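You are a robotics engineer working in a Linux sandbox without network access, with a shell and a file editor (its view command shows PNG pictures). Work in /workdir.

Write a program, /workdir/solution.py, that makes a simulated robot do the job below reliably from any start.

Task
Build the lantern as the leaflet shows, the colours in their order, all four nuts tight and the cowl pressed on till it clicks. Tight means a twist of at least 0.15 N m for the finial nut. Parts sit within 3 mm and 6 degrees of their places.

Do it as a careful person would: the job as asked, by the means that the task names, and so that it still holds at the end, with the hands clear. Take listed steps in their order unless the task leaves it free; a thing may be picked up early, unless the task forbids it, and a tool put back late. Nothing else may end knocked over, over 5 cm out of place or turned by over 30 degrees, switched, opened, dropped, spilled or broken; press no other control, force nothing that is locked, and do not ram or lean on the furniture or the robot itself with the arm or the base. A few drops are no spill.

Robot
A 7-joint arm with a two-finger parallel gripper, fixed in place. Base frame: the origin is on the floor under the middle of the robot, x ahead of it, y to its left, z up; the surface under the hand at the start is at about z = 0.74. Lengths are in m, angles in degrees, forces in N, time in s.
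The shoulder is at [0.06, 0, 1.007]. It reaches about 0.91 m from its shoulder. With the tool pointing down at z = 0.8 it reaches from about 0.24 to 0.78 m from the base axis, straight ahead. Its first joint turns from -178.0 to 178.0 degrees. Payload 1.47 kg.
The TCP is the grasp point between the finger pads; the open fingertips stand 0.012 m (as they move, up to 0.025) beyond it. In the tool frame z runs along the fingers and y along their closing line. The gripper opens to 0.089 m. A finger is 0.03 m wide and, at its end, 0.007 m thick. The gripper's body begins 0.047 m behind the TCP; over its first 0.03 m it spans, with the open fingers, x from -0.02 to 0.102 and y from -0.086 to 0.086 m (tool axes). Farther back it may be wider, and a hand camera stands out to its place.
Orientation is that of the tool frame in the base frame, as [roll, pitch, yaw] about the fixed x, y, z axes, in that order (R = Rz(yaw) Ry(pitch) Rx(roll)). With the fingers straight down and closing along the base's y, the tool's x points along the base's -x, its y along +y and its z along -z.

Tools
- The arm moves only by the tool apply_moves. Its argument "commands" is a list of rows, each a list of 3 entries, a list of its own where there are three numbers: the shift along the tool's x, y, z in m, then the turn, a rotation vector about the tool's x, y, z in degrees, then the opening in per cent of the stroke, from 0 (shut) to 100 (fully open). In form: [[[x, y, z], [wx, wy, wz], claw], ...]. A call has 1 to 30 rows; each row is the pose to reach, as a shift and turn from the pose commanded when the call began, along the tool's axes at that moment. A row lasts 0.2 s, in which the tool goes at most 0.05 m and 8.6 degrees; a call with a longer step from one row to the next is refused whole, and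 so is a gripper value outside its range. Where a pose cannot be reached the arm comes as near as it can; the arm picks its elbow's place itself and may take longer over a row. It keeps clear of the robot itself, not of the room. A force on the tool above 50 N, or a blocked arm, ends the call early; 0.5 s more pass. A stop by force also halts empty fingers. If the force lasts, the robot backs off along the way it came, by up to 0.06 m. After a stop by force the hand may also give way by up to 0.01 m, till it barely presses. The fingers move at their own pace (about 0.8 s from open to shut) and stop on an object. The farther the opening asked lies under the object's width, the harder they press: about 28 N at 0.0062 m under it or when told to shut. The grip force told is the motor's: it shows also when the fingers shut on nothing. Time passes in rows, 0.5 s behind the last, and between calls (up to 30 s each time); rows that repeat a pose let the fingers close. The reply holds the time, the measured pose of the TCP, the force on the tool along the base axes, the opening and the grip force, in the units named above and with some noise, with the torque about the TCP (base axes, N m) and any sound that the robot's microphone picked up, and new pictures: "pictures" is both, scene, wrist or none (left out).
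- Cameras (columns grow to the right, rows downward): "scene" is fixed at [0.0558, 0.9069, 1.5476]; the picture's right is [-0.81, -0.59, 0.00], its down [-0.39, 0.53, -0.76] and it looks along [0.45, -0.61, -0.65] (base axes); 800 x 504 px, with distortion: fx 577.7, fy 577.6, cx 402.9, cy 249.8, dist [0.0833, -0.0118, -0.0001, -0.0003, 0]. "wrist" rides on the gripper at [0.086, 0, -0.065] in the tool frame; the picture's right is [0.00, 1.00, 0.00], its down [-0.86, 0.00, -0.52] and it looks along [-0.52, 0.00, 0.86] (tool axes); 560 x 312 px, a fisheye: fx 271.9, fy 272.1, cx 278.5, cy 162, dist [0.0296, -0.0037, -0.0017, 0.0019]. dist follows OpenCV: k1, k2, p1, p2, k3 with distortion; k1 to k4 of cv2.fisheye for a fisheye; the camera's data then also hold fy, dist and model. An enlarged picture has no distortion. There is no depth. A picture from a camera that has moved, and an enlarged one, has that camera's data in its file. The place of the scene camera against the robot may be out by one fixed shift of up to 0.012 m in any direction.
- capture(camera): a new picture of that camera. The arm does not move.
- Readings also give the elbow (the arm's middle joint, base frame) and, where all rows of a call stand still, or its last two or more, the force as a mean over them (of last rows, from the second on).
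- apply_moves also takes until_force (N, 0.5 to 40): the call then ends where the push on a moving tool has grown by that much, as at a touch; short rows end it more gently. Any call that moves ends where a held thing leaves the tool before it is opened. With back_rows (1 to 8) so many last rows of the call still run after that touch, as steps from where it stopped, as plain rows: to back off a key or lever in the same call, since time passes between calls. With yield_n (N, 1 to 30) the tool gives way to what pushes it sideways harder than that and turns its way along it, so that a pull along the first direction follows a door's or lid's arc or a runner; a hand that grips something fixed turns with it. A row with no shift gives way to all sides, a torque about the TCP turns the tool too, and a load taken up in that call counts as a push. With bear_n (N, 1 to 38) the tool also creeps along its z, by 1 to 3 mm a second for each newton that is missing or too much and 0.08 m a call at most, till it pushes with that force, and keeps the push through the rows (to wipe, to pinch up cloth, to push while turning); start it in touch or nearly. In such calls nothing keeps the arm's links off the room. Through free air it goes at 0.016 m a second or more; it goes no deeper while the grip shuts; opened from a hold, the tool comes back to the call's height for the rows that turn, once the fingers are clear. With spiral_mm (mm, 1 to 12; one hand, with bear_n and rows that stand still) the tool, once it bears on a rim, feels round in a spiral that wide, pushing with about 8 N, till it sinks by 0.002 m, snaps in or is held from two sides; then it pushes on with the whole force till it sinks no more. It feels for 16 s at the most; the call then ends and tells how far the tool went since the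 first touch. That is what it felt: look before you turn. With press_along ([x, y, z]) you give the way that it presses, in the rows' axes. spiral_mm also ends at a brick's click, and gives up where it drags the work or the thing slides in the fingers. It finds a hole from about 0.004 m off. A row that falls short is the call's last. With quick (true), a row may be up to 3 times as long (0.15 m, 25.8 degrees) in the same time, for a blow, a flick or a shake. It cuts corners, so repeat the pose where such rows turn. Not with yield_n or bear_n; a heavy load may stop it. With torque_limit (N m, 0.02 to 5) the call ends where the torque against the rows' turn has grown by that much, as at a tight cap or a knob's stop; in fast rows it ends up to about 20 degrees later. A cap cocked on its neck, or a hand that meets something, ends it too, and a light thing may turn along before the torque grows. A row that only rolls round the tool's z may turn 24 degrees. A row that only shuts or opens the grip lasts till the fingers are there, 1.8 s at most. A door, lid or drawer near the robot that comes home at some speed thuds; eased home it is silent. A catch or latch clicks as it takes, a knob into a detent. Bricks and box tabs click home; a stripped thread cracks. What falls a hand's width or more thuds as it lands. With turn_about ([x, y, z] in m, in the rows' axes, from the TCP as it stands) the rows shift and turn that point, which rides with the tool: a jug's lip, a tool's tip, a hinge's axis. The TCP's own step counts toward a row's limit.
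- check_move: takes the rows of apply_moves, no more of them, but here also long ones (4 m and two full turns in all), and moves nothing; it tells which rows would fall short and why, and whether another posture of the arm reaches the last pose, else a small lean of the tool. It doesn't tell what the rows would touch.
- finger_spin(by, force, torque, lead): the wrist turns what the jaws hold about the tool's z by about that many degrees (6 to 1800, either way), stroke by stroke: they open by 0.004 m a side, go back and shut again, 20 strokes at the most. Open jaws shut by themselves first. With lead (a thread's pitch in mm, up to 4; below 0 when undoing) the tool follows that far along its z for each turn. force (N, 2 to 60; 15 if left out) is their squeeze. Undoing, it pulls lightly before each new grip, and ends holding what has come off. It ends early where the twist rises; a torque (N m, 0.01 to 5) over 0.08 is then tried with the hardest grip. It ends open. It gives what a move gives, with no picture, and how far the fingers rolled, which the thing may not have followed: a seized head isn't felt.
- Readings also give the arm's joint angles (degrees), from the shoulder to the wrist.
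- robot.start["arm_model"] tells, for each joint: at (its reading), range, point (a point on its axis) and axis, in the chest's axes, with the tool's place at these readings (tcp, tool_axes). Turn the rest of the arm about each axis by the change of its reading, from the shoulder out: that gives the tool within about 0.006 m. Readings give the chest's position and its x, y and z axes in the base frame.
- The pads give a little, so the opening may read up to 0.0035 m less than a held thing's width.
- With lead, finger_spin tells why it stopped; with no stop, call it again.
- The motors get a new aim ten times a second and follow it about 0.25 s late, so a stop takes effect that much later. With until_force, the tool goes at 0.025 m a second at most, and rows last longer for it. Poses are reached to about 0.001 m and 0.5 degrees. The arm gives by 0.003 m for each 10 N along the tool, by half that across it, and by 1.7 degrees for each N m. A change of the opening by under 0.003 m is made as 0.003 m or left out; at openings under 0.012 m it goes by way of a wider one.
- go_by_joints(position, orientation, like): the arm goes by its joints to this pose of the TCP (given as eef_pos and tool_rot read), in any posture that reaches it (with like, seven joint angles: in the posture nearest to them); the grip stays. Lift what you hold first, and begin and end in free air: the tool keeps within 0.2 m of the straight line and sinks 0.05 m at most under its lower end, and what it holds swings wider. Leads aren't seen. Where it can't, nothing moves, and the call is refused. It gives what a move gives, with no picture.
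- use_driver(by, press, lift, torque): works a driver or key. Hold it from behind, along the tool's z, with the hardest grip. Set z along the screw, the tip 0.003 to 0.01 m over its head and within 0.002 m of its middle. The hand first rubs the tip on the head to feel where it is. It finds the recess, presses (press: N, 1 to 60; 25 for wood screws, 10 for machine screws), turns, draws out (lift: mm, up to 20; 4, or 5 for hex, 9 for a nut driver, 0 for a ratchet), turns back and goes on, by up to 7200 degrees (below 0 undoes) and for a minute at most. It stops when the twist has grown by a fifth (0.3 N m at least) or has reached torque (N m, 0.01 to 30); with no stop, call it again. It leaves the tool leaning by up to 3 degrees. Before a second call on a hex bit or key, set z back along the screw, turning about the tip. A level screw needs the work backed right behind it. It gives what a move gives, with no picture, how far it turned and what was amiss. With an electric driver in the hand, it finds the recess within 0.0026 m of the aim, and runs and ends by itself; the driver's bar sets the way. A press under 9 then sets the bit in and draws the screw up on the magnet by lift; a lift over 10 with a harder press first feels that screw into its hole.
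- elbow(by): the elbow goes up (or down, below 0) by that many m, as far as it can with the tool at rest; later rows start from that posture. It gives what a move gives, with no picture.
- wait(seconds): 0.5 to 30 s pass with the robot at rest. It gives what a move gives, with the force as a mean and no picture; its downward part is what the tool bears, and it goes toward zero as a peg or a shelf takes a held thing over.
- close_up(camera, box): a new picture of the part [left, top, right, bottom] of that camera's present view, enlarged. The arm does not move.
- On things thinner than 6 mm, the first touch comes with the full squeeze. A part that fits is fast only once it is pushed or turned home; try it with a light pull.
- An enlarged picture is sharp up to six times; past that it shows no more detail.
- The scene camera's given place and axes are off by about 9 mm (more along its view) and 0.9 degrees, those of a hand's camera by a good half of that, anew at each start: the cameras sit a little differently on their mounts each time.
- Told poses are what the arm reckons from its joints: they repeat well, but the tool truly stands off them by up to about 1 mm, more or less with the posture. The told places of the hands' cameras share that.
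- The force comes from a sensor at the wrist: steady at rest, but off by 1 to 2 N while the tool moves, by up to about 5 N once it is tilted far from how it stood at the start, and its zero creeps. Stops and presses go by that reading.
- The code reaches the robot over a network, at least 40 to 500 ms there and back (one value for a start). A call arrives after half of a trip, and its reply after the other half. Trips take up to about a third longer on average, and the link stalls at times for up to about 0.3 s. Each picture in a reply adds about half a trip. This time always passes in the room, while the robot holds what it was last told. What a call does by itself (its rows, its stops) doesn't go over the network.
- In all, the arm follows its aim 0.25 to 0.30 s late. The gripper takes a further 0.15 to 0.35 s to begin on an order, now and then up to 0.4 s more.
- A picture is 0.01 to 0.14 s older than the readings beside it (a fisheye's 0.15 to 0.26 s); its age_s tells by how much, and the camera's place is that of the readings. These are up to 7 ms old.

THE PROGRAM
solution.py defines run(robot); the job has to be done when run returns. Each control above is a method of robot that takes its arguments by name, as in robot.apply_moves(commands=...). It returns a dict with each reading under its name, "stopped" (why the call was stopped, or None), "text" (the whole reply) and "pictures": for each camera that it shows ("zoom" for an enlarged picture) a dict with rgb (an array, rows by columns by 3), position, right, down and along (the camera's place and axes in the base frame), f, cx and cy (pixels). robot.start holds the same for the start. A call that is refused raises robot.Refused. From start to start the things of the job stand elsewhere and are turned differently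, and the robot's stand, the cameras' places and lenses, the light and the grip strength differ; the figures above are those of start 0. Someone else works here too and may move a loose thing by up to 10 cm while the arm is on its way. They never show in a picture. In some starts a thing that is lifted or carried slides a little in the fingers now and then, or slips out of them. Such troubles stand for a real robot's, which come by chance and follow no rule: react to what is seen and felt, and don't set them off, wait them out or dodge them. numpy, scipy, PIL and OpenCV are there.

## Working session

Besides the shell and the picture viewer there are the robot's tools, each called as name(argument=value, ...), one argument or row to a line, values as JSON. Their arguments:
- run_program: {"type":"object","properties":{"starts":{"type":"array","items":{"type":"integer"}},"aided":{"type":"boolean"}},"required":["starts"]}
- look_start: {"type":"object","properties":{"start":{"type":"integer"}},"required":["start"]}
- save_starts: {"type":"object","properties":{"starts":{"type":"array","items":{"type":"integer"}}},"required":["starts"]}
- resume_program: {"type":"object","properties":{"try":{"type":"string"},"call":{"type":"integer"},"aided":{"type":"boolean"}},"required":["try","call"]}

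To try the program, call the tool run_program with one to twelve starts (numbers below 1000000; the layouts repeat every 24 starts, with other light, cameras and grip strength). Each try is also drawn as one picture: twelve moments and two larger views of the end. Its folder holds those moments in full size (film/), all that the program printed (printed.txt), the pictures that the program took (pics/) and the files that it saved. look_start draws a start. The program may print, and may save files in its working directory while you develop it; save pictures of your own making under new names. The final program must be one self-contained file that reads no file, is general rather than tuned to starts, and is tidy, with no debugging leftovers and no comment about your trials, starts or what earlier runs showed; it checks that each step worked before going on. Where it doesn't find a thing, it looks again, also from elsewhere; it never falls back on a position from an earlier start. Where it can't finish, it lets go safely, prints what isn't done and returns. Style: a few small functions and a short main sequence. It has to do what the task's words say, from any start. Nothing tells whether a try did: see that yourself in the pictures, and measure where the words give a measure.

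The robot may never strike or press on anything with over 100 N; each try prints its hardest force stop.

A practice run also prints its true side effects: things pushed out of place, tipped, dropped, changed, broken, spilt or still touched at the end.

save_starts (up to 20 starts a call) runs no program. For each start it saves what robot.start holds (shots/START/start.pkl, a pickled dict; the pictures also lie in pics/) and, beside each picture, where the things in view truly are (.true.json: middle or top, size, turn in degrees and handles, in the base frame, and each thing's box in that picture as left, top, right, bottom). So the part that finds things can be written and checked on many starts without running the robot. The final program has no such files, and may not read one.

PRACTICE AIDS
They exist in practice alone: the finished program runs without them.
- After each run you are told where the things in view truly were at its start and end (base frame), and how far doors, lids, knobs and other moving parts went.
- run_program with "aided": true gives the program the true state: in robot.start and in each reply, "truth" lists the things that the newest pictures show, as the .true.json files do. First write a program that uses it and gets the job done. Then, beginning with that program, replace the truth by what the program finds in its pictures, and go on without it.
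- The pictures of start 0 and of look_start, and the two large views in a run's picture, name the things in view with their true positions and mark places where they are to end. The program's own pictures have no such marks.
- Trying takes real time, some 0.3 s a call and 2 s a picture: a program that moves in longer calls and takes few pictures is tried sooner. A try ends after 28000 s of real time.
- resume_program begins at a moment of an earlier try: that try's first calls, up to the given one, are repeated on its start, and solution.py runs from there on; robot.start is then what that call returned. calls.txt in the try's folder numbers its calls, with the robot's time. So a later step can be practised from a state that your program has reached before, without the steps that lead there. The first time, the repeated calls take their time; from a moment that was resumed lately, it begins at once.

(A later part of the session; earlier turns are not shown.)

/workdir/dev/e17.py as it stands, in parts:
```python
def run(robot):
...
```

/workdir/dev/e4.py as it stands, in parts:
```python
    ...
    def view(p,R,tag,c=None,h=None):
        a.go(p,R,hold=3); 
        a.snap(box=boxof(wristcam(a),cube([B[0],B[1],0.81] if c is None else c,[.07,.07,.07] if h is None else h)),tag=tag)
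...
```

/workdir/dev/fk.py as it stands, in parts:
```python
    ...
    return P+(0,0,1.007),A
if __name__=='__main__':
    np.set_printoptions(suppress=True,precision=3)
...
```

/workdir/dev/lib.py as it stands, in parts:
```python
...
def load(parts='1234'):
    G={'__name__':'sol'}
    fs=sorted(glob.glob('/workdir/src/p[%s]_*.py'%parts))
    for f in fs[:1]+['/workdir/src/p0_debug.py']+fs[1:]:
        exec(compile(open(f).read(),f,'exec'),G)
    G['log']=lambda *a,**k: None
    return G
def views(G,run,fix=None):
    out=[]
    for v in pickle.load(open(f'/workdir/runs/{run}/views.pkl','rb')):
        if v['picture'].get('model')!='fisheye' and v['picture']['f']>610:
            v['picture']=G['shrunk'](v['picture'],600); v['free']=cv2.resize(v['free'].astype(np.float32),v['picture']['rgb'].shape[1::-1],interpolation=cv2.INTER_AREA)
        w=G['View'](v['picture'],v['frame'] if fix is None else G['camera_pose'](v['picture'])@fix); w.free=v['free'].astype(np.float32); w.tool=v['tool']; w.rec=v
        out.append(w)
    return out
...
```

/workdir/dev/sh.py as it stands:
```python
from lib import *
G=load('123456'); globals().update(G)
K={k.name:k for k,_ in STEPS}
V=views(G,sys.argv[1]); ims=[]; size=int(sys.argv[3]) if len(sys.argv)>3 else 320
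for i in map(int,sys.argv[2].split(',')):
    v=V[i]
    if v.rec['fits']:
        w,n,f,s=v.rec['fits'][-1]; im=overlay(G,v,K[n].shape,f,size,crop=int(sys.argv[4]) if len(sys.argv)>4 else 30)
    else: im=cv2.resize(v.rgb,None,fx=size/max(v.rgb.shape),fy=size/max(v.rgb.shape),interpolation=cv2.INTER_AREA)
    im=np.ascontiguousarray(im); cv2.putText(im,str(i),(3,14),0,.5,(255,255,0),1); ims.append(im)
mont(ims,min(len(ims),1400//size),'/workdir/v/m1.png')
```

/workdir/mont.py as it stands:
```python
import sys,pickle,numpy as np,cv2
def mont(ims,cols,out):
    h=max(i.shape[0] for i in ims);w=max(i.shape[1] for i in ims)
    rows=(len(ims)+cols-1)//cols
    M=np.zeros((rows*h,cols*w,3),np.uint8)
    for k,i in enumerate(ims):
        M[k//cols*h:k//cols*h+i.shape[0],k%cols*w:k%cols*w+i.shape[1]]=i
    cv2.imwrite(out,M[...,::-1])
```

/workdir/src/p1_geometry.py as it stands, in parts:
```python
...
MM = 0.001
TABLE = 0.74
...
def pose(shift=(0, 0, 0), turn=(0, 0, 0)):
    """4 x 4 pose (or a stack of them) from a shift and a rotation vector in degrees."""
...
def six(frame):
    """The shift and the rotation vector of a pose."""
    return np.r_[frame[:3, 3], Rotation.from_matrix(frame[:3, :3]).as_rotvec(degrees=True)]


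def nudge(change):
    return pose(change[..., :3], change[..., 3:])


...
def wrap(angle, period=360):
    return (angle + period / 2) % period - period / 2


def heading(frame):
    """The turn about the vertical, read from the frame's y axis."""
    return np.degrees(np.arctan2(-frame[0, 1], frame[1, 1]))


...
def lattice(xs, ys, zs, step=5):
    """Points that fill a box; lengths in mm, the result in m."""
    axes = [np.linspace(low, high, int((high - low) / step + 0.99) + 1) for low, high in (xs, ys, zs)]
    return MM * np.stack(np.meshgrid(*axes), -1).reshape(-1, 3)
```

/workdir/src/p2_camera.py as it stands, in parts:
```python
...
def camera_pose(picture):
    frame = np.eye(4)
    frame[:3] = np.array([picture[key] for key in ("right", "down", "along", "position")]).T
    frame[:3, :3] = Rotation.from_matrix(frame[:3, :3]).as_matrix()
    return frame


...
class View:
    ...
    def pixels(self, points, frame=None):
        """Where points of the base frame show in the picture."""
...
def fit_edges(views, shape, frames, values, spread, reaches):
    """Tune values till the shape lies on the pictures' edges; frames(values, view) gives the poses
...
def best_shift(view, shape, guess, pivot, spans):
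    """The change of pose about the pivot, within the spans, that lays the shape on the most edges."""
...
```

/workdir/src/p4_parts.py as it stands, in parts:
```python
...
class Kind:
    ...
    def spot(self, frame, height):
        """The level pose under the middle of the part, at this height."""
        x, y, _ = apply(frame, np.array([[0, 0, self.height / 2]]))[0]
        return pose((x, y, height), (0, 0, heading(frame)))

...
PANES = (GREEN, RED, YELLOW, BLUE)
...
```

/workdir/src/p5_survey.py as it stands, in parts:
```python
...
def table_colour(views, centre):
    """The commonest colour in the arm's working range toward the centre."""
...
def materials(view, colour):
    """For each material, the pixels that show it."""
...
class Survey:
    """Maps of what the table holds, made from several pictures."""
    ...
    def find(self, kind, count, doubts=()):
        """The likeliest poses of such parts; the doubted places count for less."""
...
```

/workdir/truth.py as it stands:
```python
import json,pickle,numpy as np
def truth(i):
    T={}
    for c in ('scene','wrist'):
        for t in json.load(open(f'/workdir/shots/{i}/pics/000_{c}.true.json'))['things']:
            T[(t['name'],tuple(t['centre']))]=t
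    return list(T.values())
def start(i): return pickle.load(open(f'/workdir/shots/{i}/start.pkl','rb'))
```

resume_program(
  try="034_start45",
  call=209,
)

```text
start 45: the program ran to its end; ended at 541 s after 9 calls; force stops 0; side effects: none; picture: runs/039_start45/film.png
truly, at the start (base frame, m): candle socket middle [0.203, 0.702, 0.75], turned -82.0 degrees; votive candle middle [0.462, 0.433, 0.767], turned -70.0 degrees; corner post middle [0.427, 0.55, 0.818], turned 6.0 degrees; blue pane middle [0.014, 0.595, 0.802], turned -9.0 degrees; corner post middle [0.487, 0.555, 0.818], turned 6.0 degrees; yellow pane middle [-0.001, 0.496, 0.802], turned -9.0 degrees; corner post middle [0.547, 0.561, 0.818], turned 6.0 degrees; red pane middle [0.022, 0.644, 0.802], turned -9.0 degrees; corner post middle [0.606, 0.567, 0.818], turned 6.0 degrees; green pane middle [0.006, 0.546, 0.802], turned -9.0 degrees; lantern roof middle [-0.215, 0.51, 0.766], turned 58.0 degrees; finial nut middle [0.481, 0.692, 0.749], turned -66.0 degrees; finial nut middle [0.391, 0.383, 0.749], turned -99.0 degrees; finial nut middle [0.317, 0.421, 0.749], turned 98.0 degrees; finial nut middle [0.534, 0.345, 0.749], turned -31.0 degrees; chimney cowl middle [0.239, 0.361, 0.753], turned -29.0 degrees
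truly, at the end (base frame, m): candle socket middle [0.2, 0.5, 0.764], turned -82.0 degrees; votive candle middle [0.2, 0.501, 0.785], turned -40.0 degrees; corner post middle [0.152, 0.548, 0.807], turned 0.0 degrees; blue pane middle [0.2, 0.453, 0.809], turned -180.0 degrees; corner post middle [0.152, 0.452, 0.807], turned 1.0 degrees; yellow pane middle [0.248, 0.501, 0.809], turned -90.0 degrees; corner post middle [0.248, 0.549, 0.807], turned 90.0 degrees; red pane middle [0.199, 0.548, 0.809], turned -180.0 degrees; corner post middle [0.248, 0.452, 0.807], turned 89.0 degrees; green pane middle [0.152, 0.501, 0.809], turned -90.0 degrees; lantern roof middle [-0.215, 0.51, 0.766], turned 58.0 degrees; finial nut middle [0.481, 0.692, 0.749], turned -66.0 degrees; finial nut middle [0.391, 0.383, 0.749], turned -99.0 degrees; finial nut middle [0.317, 0.421, 0.749], turned 98.0 degrees; finial nut middle [0.534, 0.345, 0.749], turned -31.0 degrees; chimney cowl middle [0.239, 0.361, 0.753], turned -29.0 degrees
start [118.53   0.5    0.95  -0.03  29.9 ] [131.1, -7.7, -12.9, 140.9, -4.6, 16.7, 3.5] [0.061, 0.016, 1.3041] 524.5
would fall short: row 1 (row 1: the arm would meet the robot's body; short by 0.115 m and 20.0 degrees; another posture of the arm reaches the last pose)
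would fall short: row 1 (row 1: the arm would meet the robot's body; short by 0.076 m and 29.0 degrees; another posture of the arm reaches the last pose)
would fall short: row 1 (row 1: the arm would meet the robot's body; short by 0.146 m and 26.0 degrees; another posture of the arm reaches the last pose)
up [118.62   0.5    1.1   -0.22  30.  ] [131.7, -17.3, -11.6, 124.0, -6.3, 43.1, 4.7] [0.0929, -0.0209, 1.3019] 528.2
joints [118.38   0.58   1.1   -0.08   0.  ] [98.7, 25.8, 29.6, 63.7, -12.4, 93.5, 6.8] [0.0092, 0.1631, 1.2511] 530.7
oint angles: [98.7, 25.8, 29.6, 63.7, -12.4, 93.5, 6.8]
elbow: [0.0092, 0.1631, 1.2511]
chest position: [-0.0002, 0.0001, 1.0068]
chest axes: [[1.0, 0.0, 0.0001], [0.0, 1.0, 0.0], [-0.0001, 0.0, 1.0]]
down [118.37   0.58   0.8   -0.17  -0.1 ] [96.0, 35.7, 26.1, 100.1, -19.9, 48.9, 12.9] [0.015, 0.206, 1.2171] 534.5
up [118.46   0.58   1.     0.14   0.  ] [93.5, 23.6, 31.8, 84.3, -12.6, 75.7, 7.7] [0.023, 0.156, 1.2579] 536.9
over [73.98  0.52  1.    0.22  0.3 ] [60.0, 8.7, 15.0, 101.3, -2.3, 70.0, 1.5] [0.095, 0.088, 1.2889] 540.8
```

```bash
cd /workdir; grep -n -B14 "114.3, 89.9" runs/034_start21/log2.txt | cut -c1-330; echo; grep -B8 -A3 "fingers met" runs/034_start20/log2.txt | cut -c1-200; cd dev && python sh.py 034_start12 38,39,49,50,52,53,62,63,74,83,92,110 340 40
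```

```text
272-    move [ 268.3  542.2 1033.7] [0.5, 0.3, -0.2] 0.0445  
273-    move [-293.5  606.7  971.6] [0.6, 0.4, 0.0] 0.0445  
274-    move [-427.4  542.8  947. ] [0.6, 0.3, -0.2] 0.0445  
275-    miss [-1.85 -2.03  1.12 -0.03 -0.2  -0.12]
276-    move [-417.3  451.7  950.4] [0.1, 0.5, 0.0] 0.0445  
277-    miss [ 1.43 -1.08  1.25 -0.12 -0.2  -0.14]
278-    lean 92 heading 90 weight 5.3 [0.38 0.2 ]
279-  inspect #46 [154] [-490.1  545.2  745.5] sup 0.38 t 318 err [-642.3   49.7  -63.1] tilt 0/92 dyaw 0.1
280-  grasp price 36.1 roll -45 tilt 45 lean 92
281-    move [-490.6  544.6  959.9] [0.4, 0.2, 0.0] 0.0344  
282-    move [-490.5  543.9  801.6] [0.3, 0.1, 0.0] 0.0344  
283-    miss [-2.   -0.37 -0.06  0.09 -0.1  -0.19]
284-  near #48 [157] [-491.1  545.2  745.7] sup 0.39 t 327 err [-643.1   49.6  -63.3] tilt 0/92 dyaw -0.0
285-    move [-491.4  581.3  767.3] [1.1, 0.3, 1.1] 0.0344 stopped in row 15: the force on the tool changed by as much as was asked; the commanded po 
286:  NOTE out of reach, approached as far as the arm can: row 15 (row 15: the arm would meet the robot's body; short by 0.004 m and 0.0 degrees)|joints allow a turn about the tool's z of: [50.0, -10.0]|chest po [114.3, 89.9, 75.7, 52.1, -127.0, 71.8, 87.5]

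    lean 90 heading -37 weight 6.3 [0.56 0.39]
    lean 180 heading -0 weight 7.0 [0.5  0.36]
  inspect #75 [304] [542.2 -19.5 740. ] sup 0.94 t 864 err [-0.8  0.5  0.5] tilt 0/0
  grasp price 12.6 roll -118 tilt -20 lean 0
    move [535.6 -31.  802. ] [0.2, -0.2, 0.0] 0.0388  
    miss [ 0.32  0.01  0.39 -0.13  0.   -0.09]
  near #77 [306] [541.9 -19.5 740.2] sup 0.79 t 873 err [-1.1  0.5  0.7] tilt 0/0
    move [540.5 -23.4 779.2] [0.1, -0.1, 0.0] 0.0388 stopped in row 8: the force on the tool changed by as much as was asked; the commanded pos 
SETBACK the fingers met something at the nut 0.0388 None t 876 [540. -23. 779.] None
    move [ 540.2  -23.9 1100. ] [0.2, -0.3, -0.2] 0.0508  
    miss [ 0.14 -0.6  -0.05 -0.03 -0.   -0.08]
    move [ 340.9 -312.7 1099.8] [0.2, 0.1, 0.2] 0.0508  
```

View /workdir/v/m1.png

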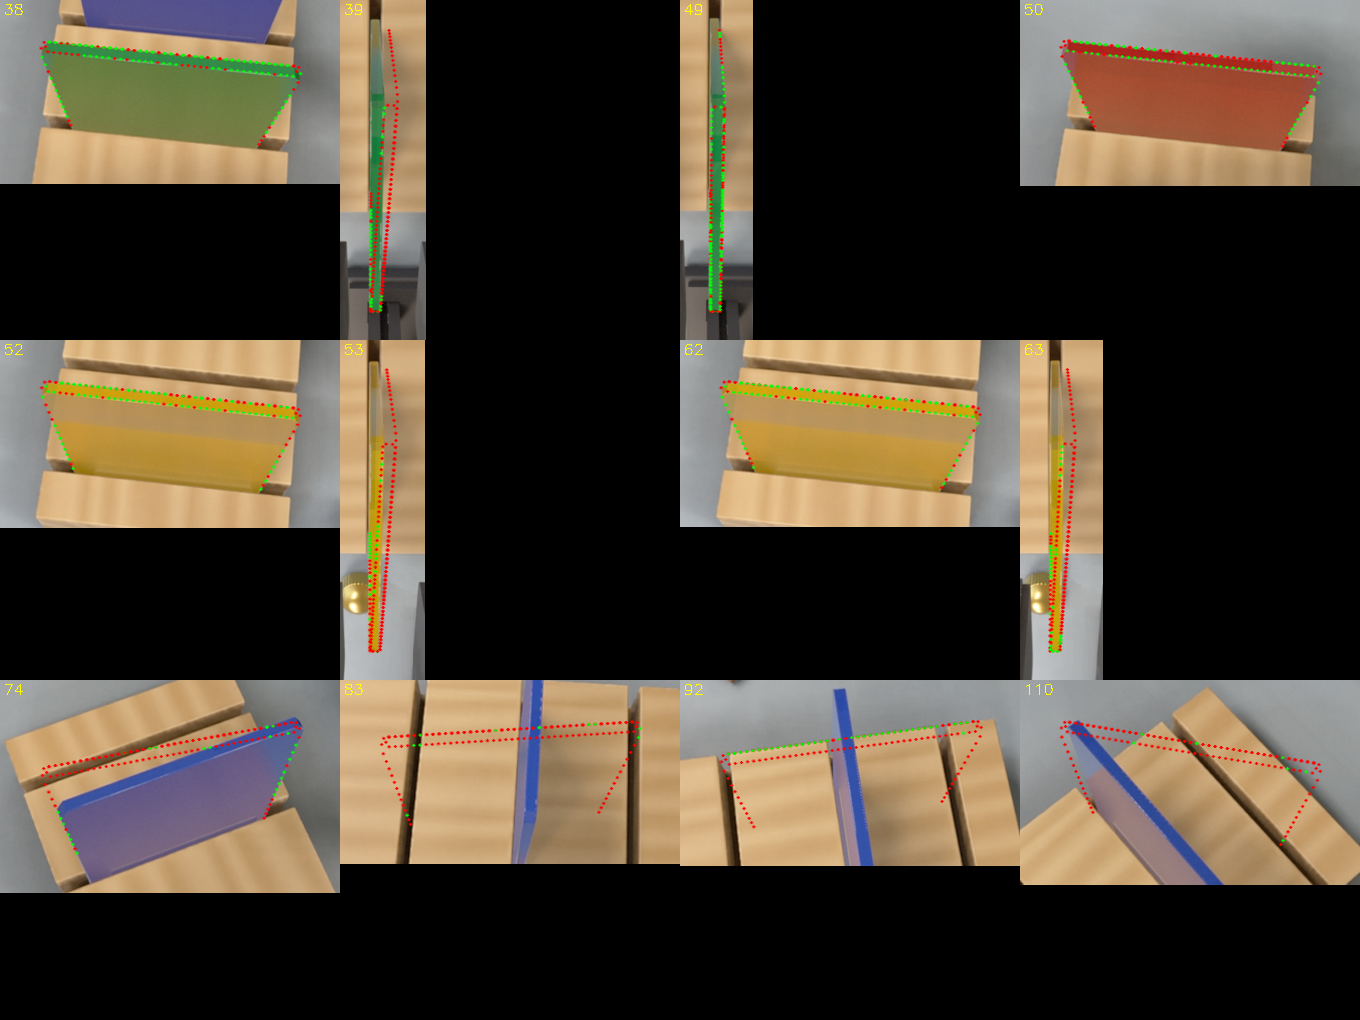

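```bash
cd /workdir && grep -h "find .* pane" runs/034_start12/log2.txt | cut -c1-60 | paste - - - | head; cat > dev/t4.py <<'E'
from lib import *
G=load('123456'); globals().update({k:v for k,v in G.items() if k!="__name__"})
V=views(G,sys.argv[1]); ks=list(map(int,sys.argv[2].split(',')))
vs=[V[k] for k in ks]; c=np.array([float(x) for x in sys.argv[3].split(',')])
col=table_colour(vs,np.array([0.6,0.2,0.74])); print(col)
ims=[]; ms=[]
for v in vs:
    p=v.pixels(c[None])[0].astype(int)
    if not(20<p[0]<540 and 10<p[1]<300): continue
    M=materials(v,col); im=np.zeros_like(v.rgb)
    for n,rgb in (('wood',(120,90,40)),('table',(60,60,60)),('blue',(0,0,255)),('green',(0,255,0)),('yellow',(255,255,0)),('red',(255,0,0))): im[M[n]>0]=rgb
    f=lambda a: cv2.resize(cv2.getRectSubPix(a,(170,170),(float(p[0]),float(p[1]))),(272,272),interpolation=cv2.INTER_NEAREST)
    ims.append(f(v.rgb)); ms.append(f(im))
cv2.imwrite('/workdir/v/m1.png',np.vstack([np.hstack(ims[:5]),np.hstack(ms[:5])])[...,::-1])
E
cd dev && python t4.py 034_start12 75,76,77,78,79,80,81,82 0.645,0.395,0.8 && cp ../v/m1.png ../v/a.png && python t4.py 034_start12 0,1,2,3,4,5,6,7 0.62,0.395,0.8 && python -c "
import cv2,numpy as np
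a,b=cv2.imread('/workdir/v/a.png'),cv2.imread('/workdir/v/m1.png'); w=max(a.shape[1],b.shape[1]); p=lambda x:np.pad(x,((0,0),(0,w-x.shape[1]),(0,0)))
cv2.imwrite('/workdir/v/m1.png',np.vstack([p(a),p(b)]))"
```

```text
  find blue pane 0.51 [0.649 0.405 0.   ] lean 0	  find green pane 0.48 [0.597 0.401 0.   ] lean 0	  find red pane 0.43 [0.701 0.405 0.   ] lean 0
  find yellow pane 0.54 [0.549 0.393 0.   ] lean 0	  find blue pane 0.47 [0.649 0.397 0.   ] lean 0	  find green pane 0.51 [0.597 0.397 0.   ] lean 0
  find red pane 0.42 [0.697 0.397 0.   ] lean 0	  find yellow pane 0.50 [0.545 0.401 0.   ] lean 0	  find blue pane 0.42 [0.645 0.393 0.   ] lean 0
  find green pane 0.47 [0.597 0.393 0.   ] lean 0	  find red pane 0.46 [0.697 0.393 0.   ] lean 0	  find yellow pane 0.55 [0.545 0.393 0.   ] lean 0
  find blue pane 0.52 [0.649 0.401 0.   ] lean 0	  find yellow pane 0.52 [0.545 0.393 0.   ] lean 0	  find blue pane 0.52 [0.641 0.397 0.   ] lean 0
  find yellow pane 0.58 [0.545 0.397 0.   ] lean 0	  find blue pane 0.38 [0.633 0.373 0.   ] lean 0	  find blue pane 0.36 [0.645 0.425 0.   ] lean 0
  find blue pane 0.32 [0.641 0.397 0.   ] lean 0	  find blue pane 0.36 [0.665 0.405 0.   ] lean 0	  find blue pane 0.30 [0.661 0.377 0.   ] lean 0
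[4.9014015 4.936432  4.952133 ]
[4.8899083 4.922887  4.9370317]
```

View /workdir/v/m1.png

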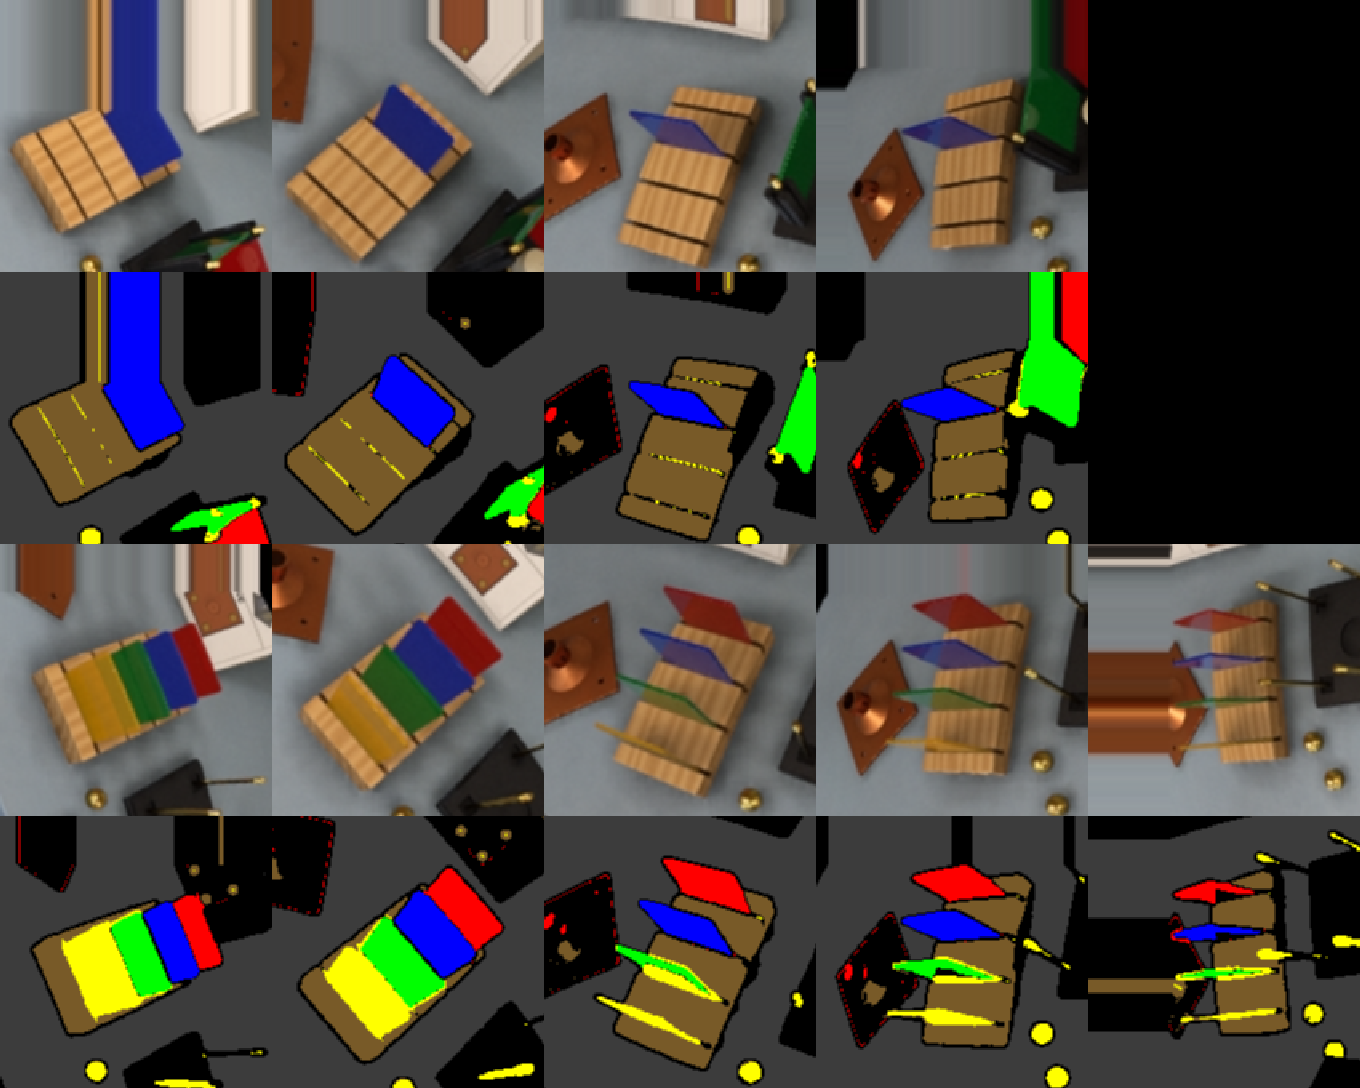

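```bash
cd /workdir && grep -A12 "fingers met" runs/034_start20/log1.txt | cut -c1-150 | grep -v TRUTH | head -8; cat dev/s8.py; cat dev/runs24.txt 2>/dev/null || cat runs24.txt; ls runs | grep -E "^0(2[0-9]|34)" | tr '\n' ' '
```

```text
SETBACK the fingers met something at the nut 0.0388 None t 876 [540. -23. 779.] None
  inspect #86 [329] [542.3 -19.8 740. ] sup 0.97 t 911 err [-0.7  0.2  0.5] tilt 0/0
  grasp price 12.6 roll -118 tilt -20 lean 0
  near #88 [331] [542.2 -19.5 740.3] sup 0.73 t 921 err [-0.8  0.5  0.8] tilt 0/0
  park 2.0 lean 0 [-25.5    0.46   0.77  -4.5  -19.9 ]
  set down [-0.   0.3  0.1 -0.2  0.  -0. ] [0.3, -0.2, -0.5] [-9.3, 31.3, -18.5, 108.7, 11.8, 62.0, -4.3]
  inspect #89 [342] [ 476.5 -198.6  740. ] sup 0.89 t 950 err [-0.5  0.4  0.5] tilt 0/0
  grasp price 0.0 roll -5 tilt 0 lean 0
from lib import *
G=load('1234567'); globals().update(G)
names={'candle socket':SOCKET,'votive candle':CANDLE,'corner post':POST,'lantern roof':ROOF,'finial nut':NUT,'chimney cowl':COWL,**{k.name:k for k in (GREEN,RED,YELLOW,BLUE)}}
for run in sys.argv[1:]:
    s=int(run.split('start')[1]); st=start(s%24)
    camera=camera_pose(st["pictures"]["scene"]); centre = camera[:3, 3] + camera[:3, 2] * (TABLE - camera[2, 3]) / camera[2, 2]
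    V=views(G,run); fix=V[-1].rec['fix']; V=views(G,run,fix)[:8]
    S=Survey(V,centre); out=[]; sc=[]; G['log']=lambda *a,**k: sc.append(float(a[2]))
    for k in [BASE,LEAFLET]+sorted(names.values(),key=lambda kind: (not kind.rest, -kind.width, kind.name)):
        T=[t for t in truth(s%24) if names.get(t['name']) is k]; c=4 if k in (POST,NUT) else 1
        sc.clear(); F=S.find(k,c)
        d=[int(min([norm(f[:2,3]-t['centre'][:2]) for t in T] or [0])*1000) for f in F]
        out.append(k.name[:4]+' '+' '.join('%.2f'%a+('/%d!!'%e if e>8 else '') for a,e in zip(sc,d)) + (' %s %d'%(F[0][:2,3].round(2),heading(F[0])) if k in (BASE,LEAFLET) and F else ''))
    print(s,centre[:2].round(2),(S.colour-S.colour[1]).round(2)[::2],' | '.join(out))
016_start0 027_start25 024_start2 027_start27 024_start4 026_start5 027_start30 026_start7 026_start8 026_start33 026_start10 026_start11 026_start12 027_start37 026_start14 027_start15 027_start40 027_start17 010_start18 027_start19 027_start20 010_start21 027_start22 027_start23
020_start0 021_start0 022_start0 023_start0 024_start2 024_start4 024_start5 024_start9 025_start0 026_start10 026_start11 026_start12 026_start14 026_start33 026_start5 026_start7 026_start8 027_start15 027_start17 027_start19 027_start20 027_start22 027_start23 027_start25 027_start27 027_start30 027_start37 027_start40 027_start45 028_start45 029_start45 034_start12 034_start15 034_start17 034_start2 034_start20 034_start21 034_start25 034_start45 
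```

```bash
cd /workdir/dev && cat > s12.py <<'E'
from lib import *
import os
G=load('1234567'); globals().update({k:v for k,v in G.items() if k!="__name__"})
def variant(c,n):
    wood=("wood", lattice((-44, 44), (-16, 16), (12, 12), 88))
    if n==0: return [(c, lattice((-33, 33), (0, 0), (52, 88), 20)),("not "+c, lattice((-52, 52), (0, 0), (68, 88), 104)),wood]
    if n==1: return [(c, lattice((-33, 33), (0, 0), (56, 96), 20)),("not "+c, lattice((-50, 50), (0, 0), (68, 88), 104)),("not "+c, lattice((-33,33),(0,0),(108,108),22)),wood]
    if n==2: return [(c, lattice((-36, 36), (0, 0), (52, 92), 20)),(c, lattice((-36, 36), (0, 0), (92, 92), 72)),("not "+c, lattice((-48, 48), (0, 0), (68, 88), 104)),("not "+c, lattice((-36,36),(0,0),(108,108),72)),wood]
    if n==3: return [(c, lattice((-36, 36), (0, 0), (44, 92), 24)),("not "+c, np.vstack([lattice((-48, 48), (0, 0), (68, 92), 104),lattice((-36,36),(0,0),(108,108),24)])),wood]
def job(run):
    s=int(run.split('start')[1]); st=start(s%24)
    camera=camera_pose(st["pictures"]["scene"]); centre = camera[:3, 3] + camera[:3, 2] * (TABLE - camera[2, 3]) / camera[2, 2]
    V=views(G,run); fix=V[-1].rec['fix']; V=views(G,run,fix)[:8]
    S=Survey(V,centre); room=S.room.copy(); out=[]; sc=[]; G['log']=lambda *a,**k: sc.append(float(a[2]))
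    for n in range(4):
        S.room=room.copy()
        for k in PANES:
            k.looks=variant(k.name.split()[0],n); t=[t for t in truth(s%24) if t['name']==k.name][0]
            f=S.find(k,1)[0]; d=(inv(pose(t['centre'],(0,0,t['yaw'])))@f)[:2,3]*1000
            out.append((n,s,sc[-1],d[0],d[1],wrap(heading(f)-t['yaw'],180)))
    return out
if __name__=='__main__':
    from multiprocessing import Pool
    runs=open('runs24.txt').read().split()+['034_start12','034_start45','034_start2','034_start21']
    R=np.array(sum(Pool(2).map(job,runs),[]))
    for n in range(4):
        r=R[R[:,0]==n]; print(n,'score min %.2f'%r[:,2].min(),'rms',np.sqrt((r[:,3:]**2).mean(0)).round(1),'max',abs(r[:,3:]).max(0).round(1),'worst yaw',r[np.argsort(-abs(r[:,5]))[:4]][:,[1,5]].round().tolist())
E
ls runs24.txt ../runs24.txt 2>&1; time python s12.py
```

```text
ls: cannot access '../runs24.txt': No such file or directory
runs24.txt
0 score min 0.38 rms [3.8 3.  3.9] max [10.8  7.4 12. ] worst yaw [[5.0, -12.0], [25.0, -9.0], [4.0, 8.0], [11.0, 8.0]]
1 score min 0.28 rms [3.6 3.3 5. ] max [ 7.6  7.4 13. ] worst yaw [[14.0, -13.0], [12.0, 10.0], [25.0, -9.0], [21.0, 9.0]]
2 score min 0.14 rms [2.4 2.1 3.6] max [6.  5.2 7. ] worst yaw [[27.0, -7.0], [8.0, 7.0], [8.0, 7.0], [8.0, 7.0]]
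3 score min 0.32 rms [2.8 3.5 3.3] max [ 7.2  7.6 10. ] worst yaw [[10.0, -10.0], [27.0, -7.0], [8.0, 7.0], [23.0, -7.0]]
real	0m53.011s
user	1m26.827s
sys	0m7.522s
```

```bash
cd /workdir/dev && cat > s13.py <<'E'
from lib import *
import glob
G=load('12345678'); globals().update({k:v for k,v in G.items() if k!="__name__"})
K={k.name:k for k in PANES}
def loc(views, shape, guess, spans, spread, pivot, reaches, second=None):
    units = np.array([MM] * 3 + [1] * 3)
    if second is not None:
        guess2=pivot@nudge(best_shift(views[-1], shape, guess, pivot, units * spans))@inv(pivot)@guess
        pivot=guess2@inv(guess)@pivot; guess=guess2; spans=second
    def frames(change, view): return pivot @ nudge(change) @ inv(pivot) @ guess, view.frame
    change = best_shift(views[-1], shape, guess, pivot, units * spans) if any(spans) else np.zeros(6)
    change, support = fit_edges(views, shape, frames, change, units * spread + 1e-7, reaches)
    return frames(change, views[0])[0], support
def job(run):
    rng=np.random.default_rng(1); out=[]
    for v in views(G,run):
        t=v.rec.get('truth')
        for w,n,f,s in v.rec['fits']:
            if n not in K or not t or w not in('inspect','near') or s<0.12: continue
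            k=K[n]; T=pose((*t['centre'][:2],f[2,3]),(0,0,heading(f)-wrap(heading(f)-t['yaw'],180)))
            if abs(wrap(heading(f)-t['yaw'],180))>15 or norm((T-f)[:2,3])>0.02: continue
            for rep in range(2):
                if w=='inspect':
                    g=T@pose(rng.uniform(-1,1,3)*(0.009,0.007,0),(0,0,rng.uniform(-10,10))); sp=k.spot(g,TABLE)
                    vs=[((12,12,0,0,0,10),(9,9,1,0,0,10),(9,5,3,2),None),((15,15,0,0,0,20),(9,9,1,0,0,10),(9,5,3,2),None),((15,15,0,0,0,20),(9,9,1,0,0,10),(4,3,2),None),((15,15,0,0,0,20),(9,9,1,0,0,10),(4,3,2),(3,3,0,0,0,4))]
                else:
                    g=T@pose(rng.uniform(-1,1,3)*(0.001,0.0015,0),(0,0,rng.uniform(-2.5,2.5))); sp=k.spot(g,TABLE)
                    vs=[((0,)*6,(2,2,.7,0,0,2),(9,5,3,2),None),((0,3,0,0,0,3),(2,2,.7,0,0,2),(9,5,3,2),None),((3,3,0,0,0,3),(2,2,.7,0,0,2),(9,5,3,2),None),((3,3,0,0,0,3),(2,2,.7,0,0,2),(4,3,2),None)]
                for i,(spans,spread,reaches,second) in enumerate(vs):
                    r,sup=loc([v],k.shape,g,spans,spread,sp,reaches,second); e=six(inv(T)@r)
                    out.append((w=='near',i,sup,e[0]*1000,e[1]*1000,e[5]))
    return out
if __name__=='__main__':
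    from multiprocessing import Pool
    runs=[d.split('/')[-1] for d in glob.glob('/workdir/runs/02[67]_*')+glob.glob('/workdir/runs/034_*')]
    R=np.array(sum(Pool(2).map(job,runs),[]))
    for w in (0,1):
        for n in range(4):
            r=R[(R[:,0]==w)&(R[:,1]==n)]; print(w,n,len(r),'sup min %.2f p5 %.2f med %.2f'%(r[:,2].min(),*np.percentile(r[:,2],[5,50])),'rms',np.sqrt((r[:,3:]**2).mean(0)).round(2),'max',abs(r[:,3:]).max(0).round(1),'yaw>1.5:',(abs(r[:,5])>1.5).sum())
E
time python s13.py
```

```text
0 0 218 sup min 0.48 p5 0.59 med 0.74 rms [0.9  1.16 0.25] max [3.7 6.6 1.5] yaw>1.5: 0
0 1 218 sup min 0.51 p5 0.59 med 0.74 rms [0.89 1.07 0.22] max [3.7 6.6 0.7] yaw>1.5: 0
0 2 218 sup min 0.54 p5 0.57 med 0.74 rms [0.89 1.07 0.23] max [3.8 6.6 0.7] yaw>1.5: 0
0 3 218 sup min 0.53 p5 0.58 med 0.74 rms [0.89 1.07 0.22] max [3.8 6.6 0.7] yaw>1.5: 0
1 0 208 sup min 0.09 p5 0.23 med 0.52 rms [0.82 0.64 0.74] max [2.3 2.5 3.7] yaw>1.5: 9
1 1 208 sup min 0.28 p5 0.40 med 0.52 rms [0.82 0.6  0.38] max [2.3 1.6 1.2] yaw>1.5: 0
1 2 208 sup min 0.29 p5 0.39 med 0.53 rms [1.08 0.6  0.39] max [3.7 1.6 1.3] yaw>1.5: 0
1 3 208 sup min 0.30 p5 0.42 med 0.53 rms [1.07 0.6  0.39] max [3.7 1.6 1.3] yaw>1.5: 0
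real	1m21.437s
user	2m8.261s
sys	0m11.931s
```

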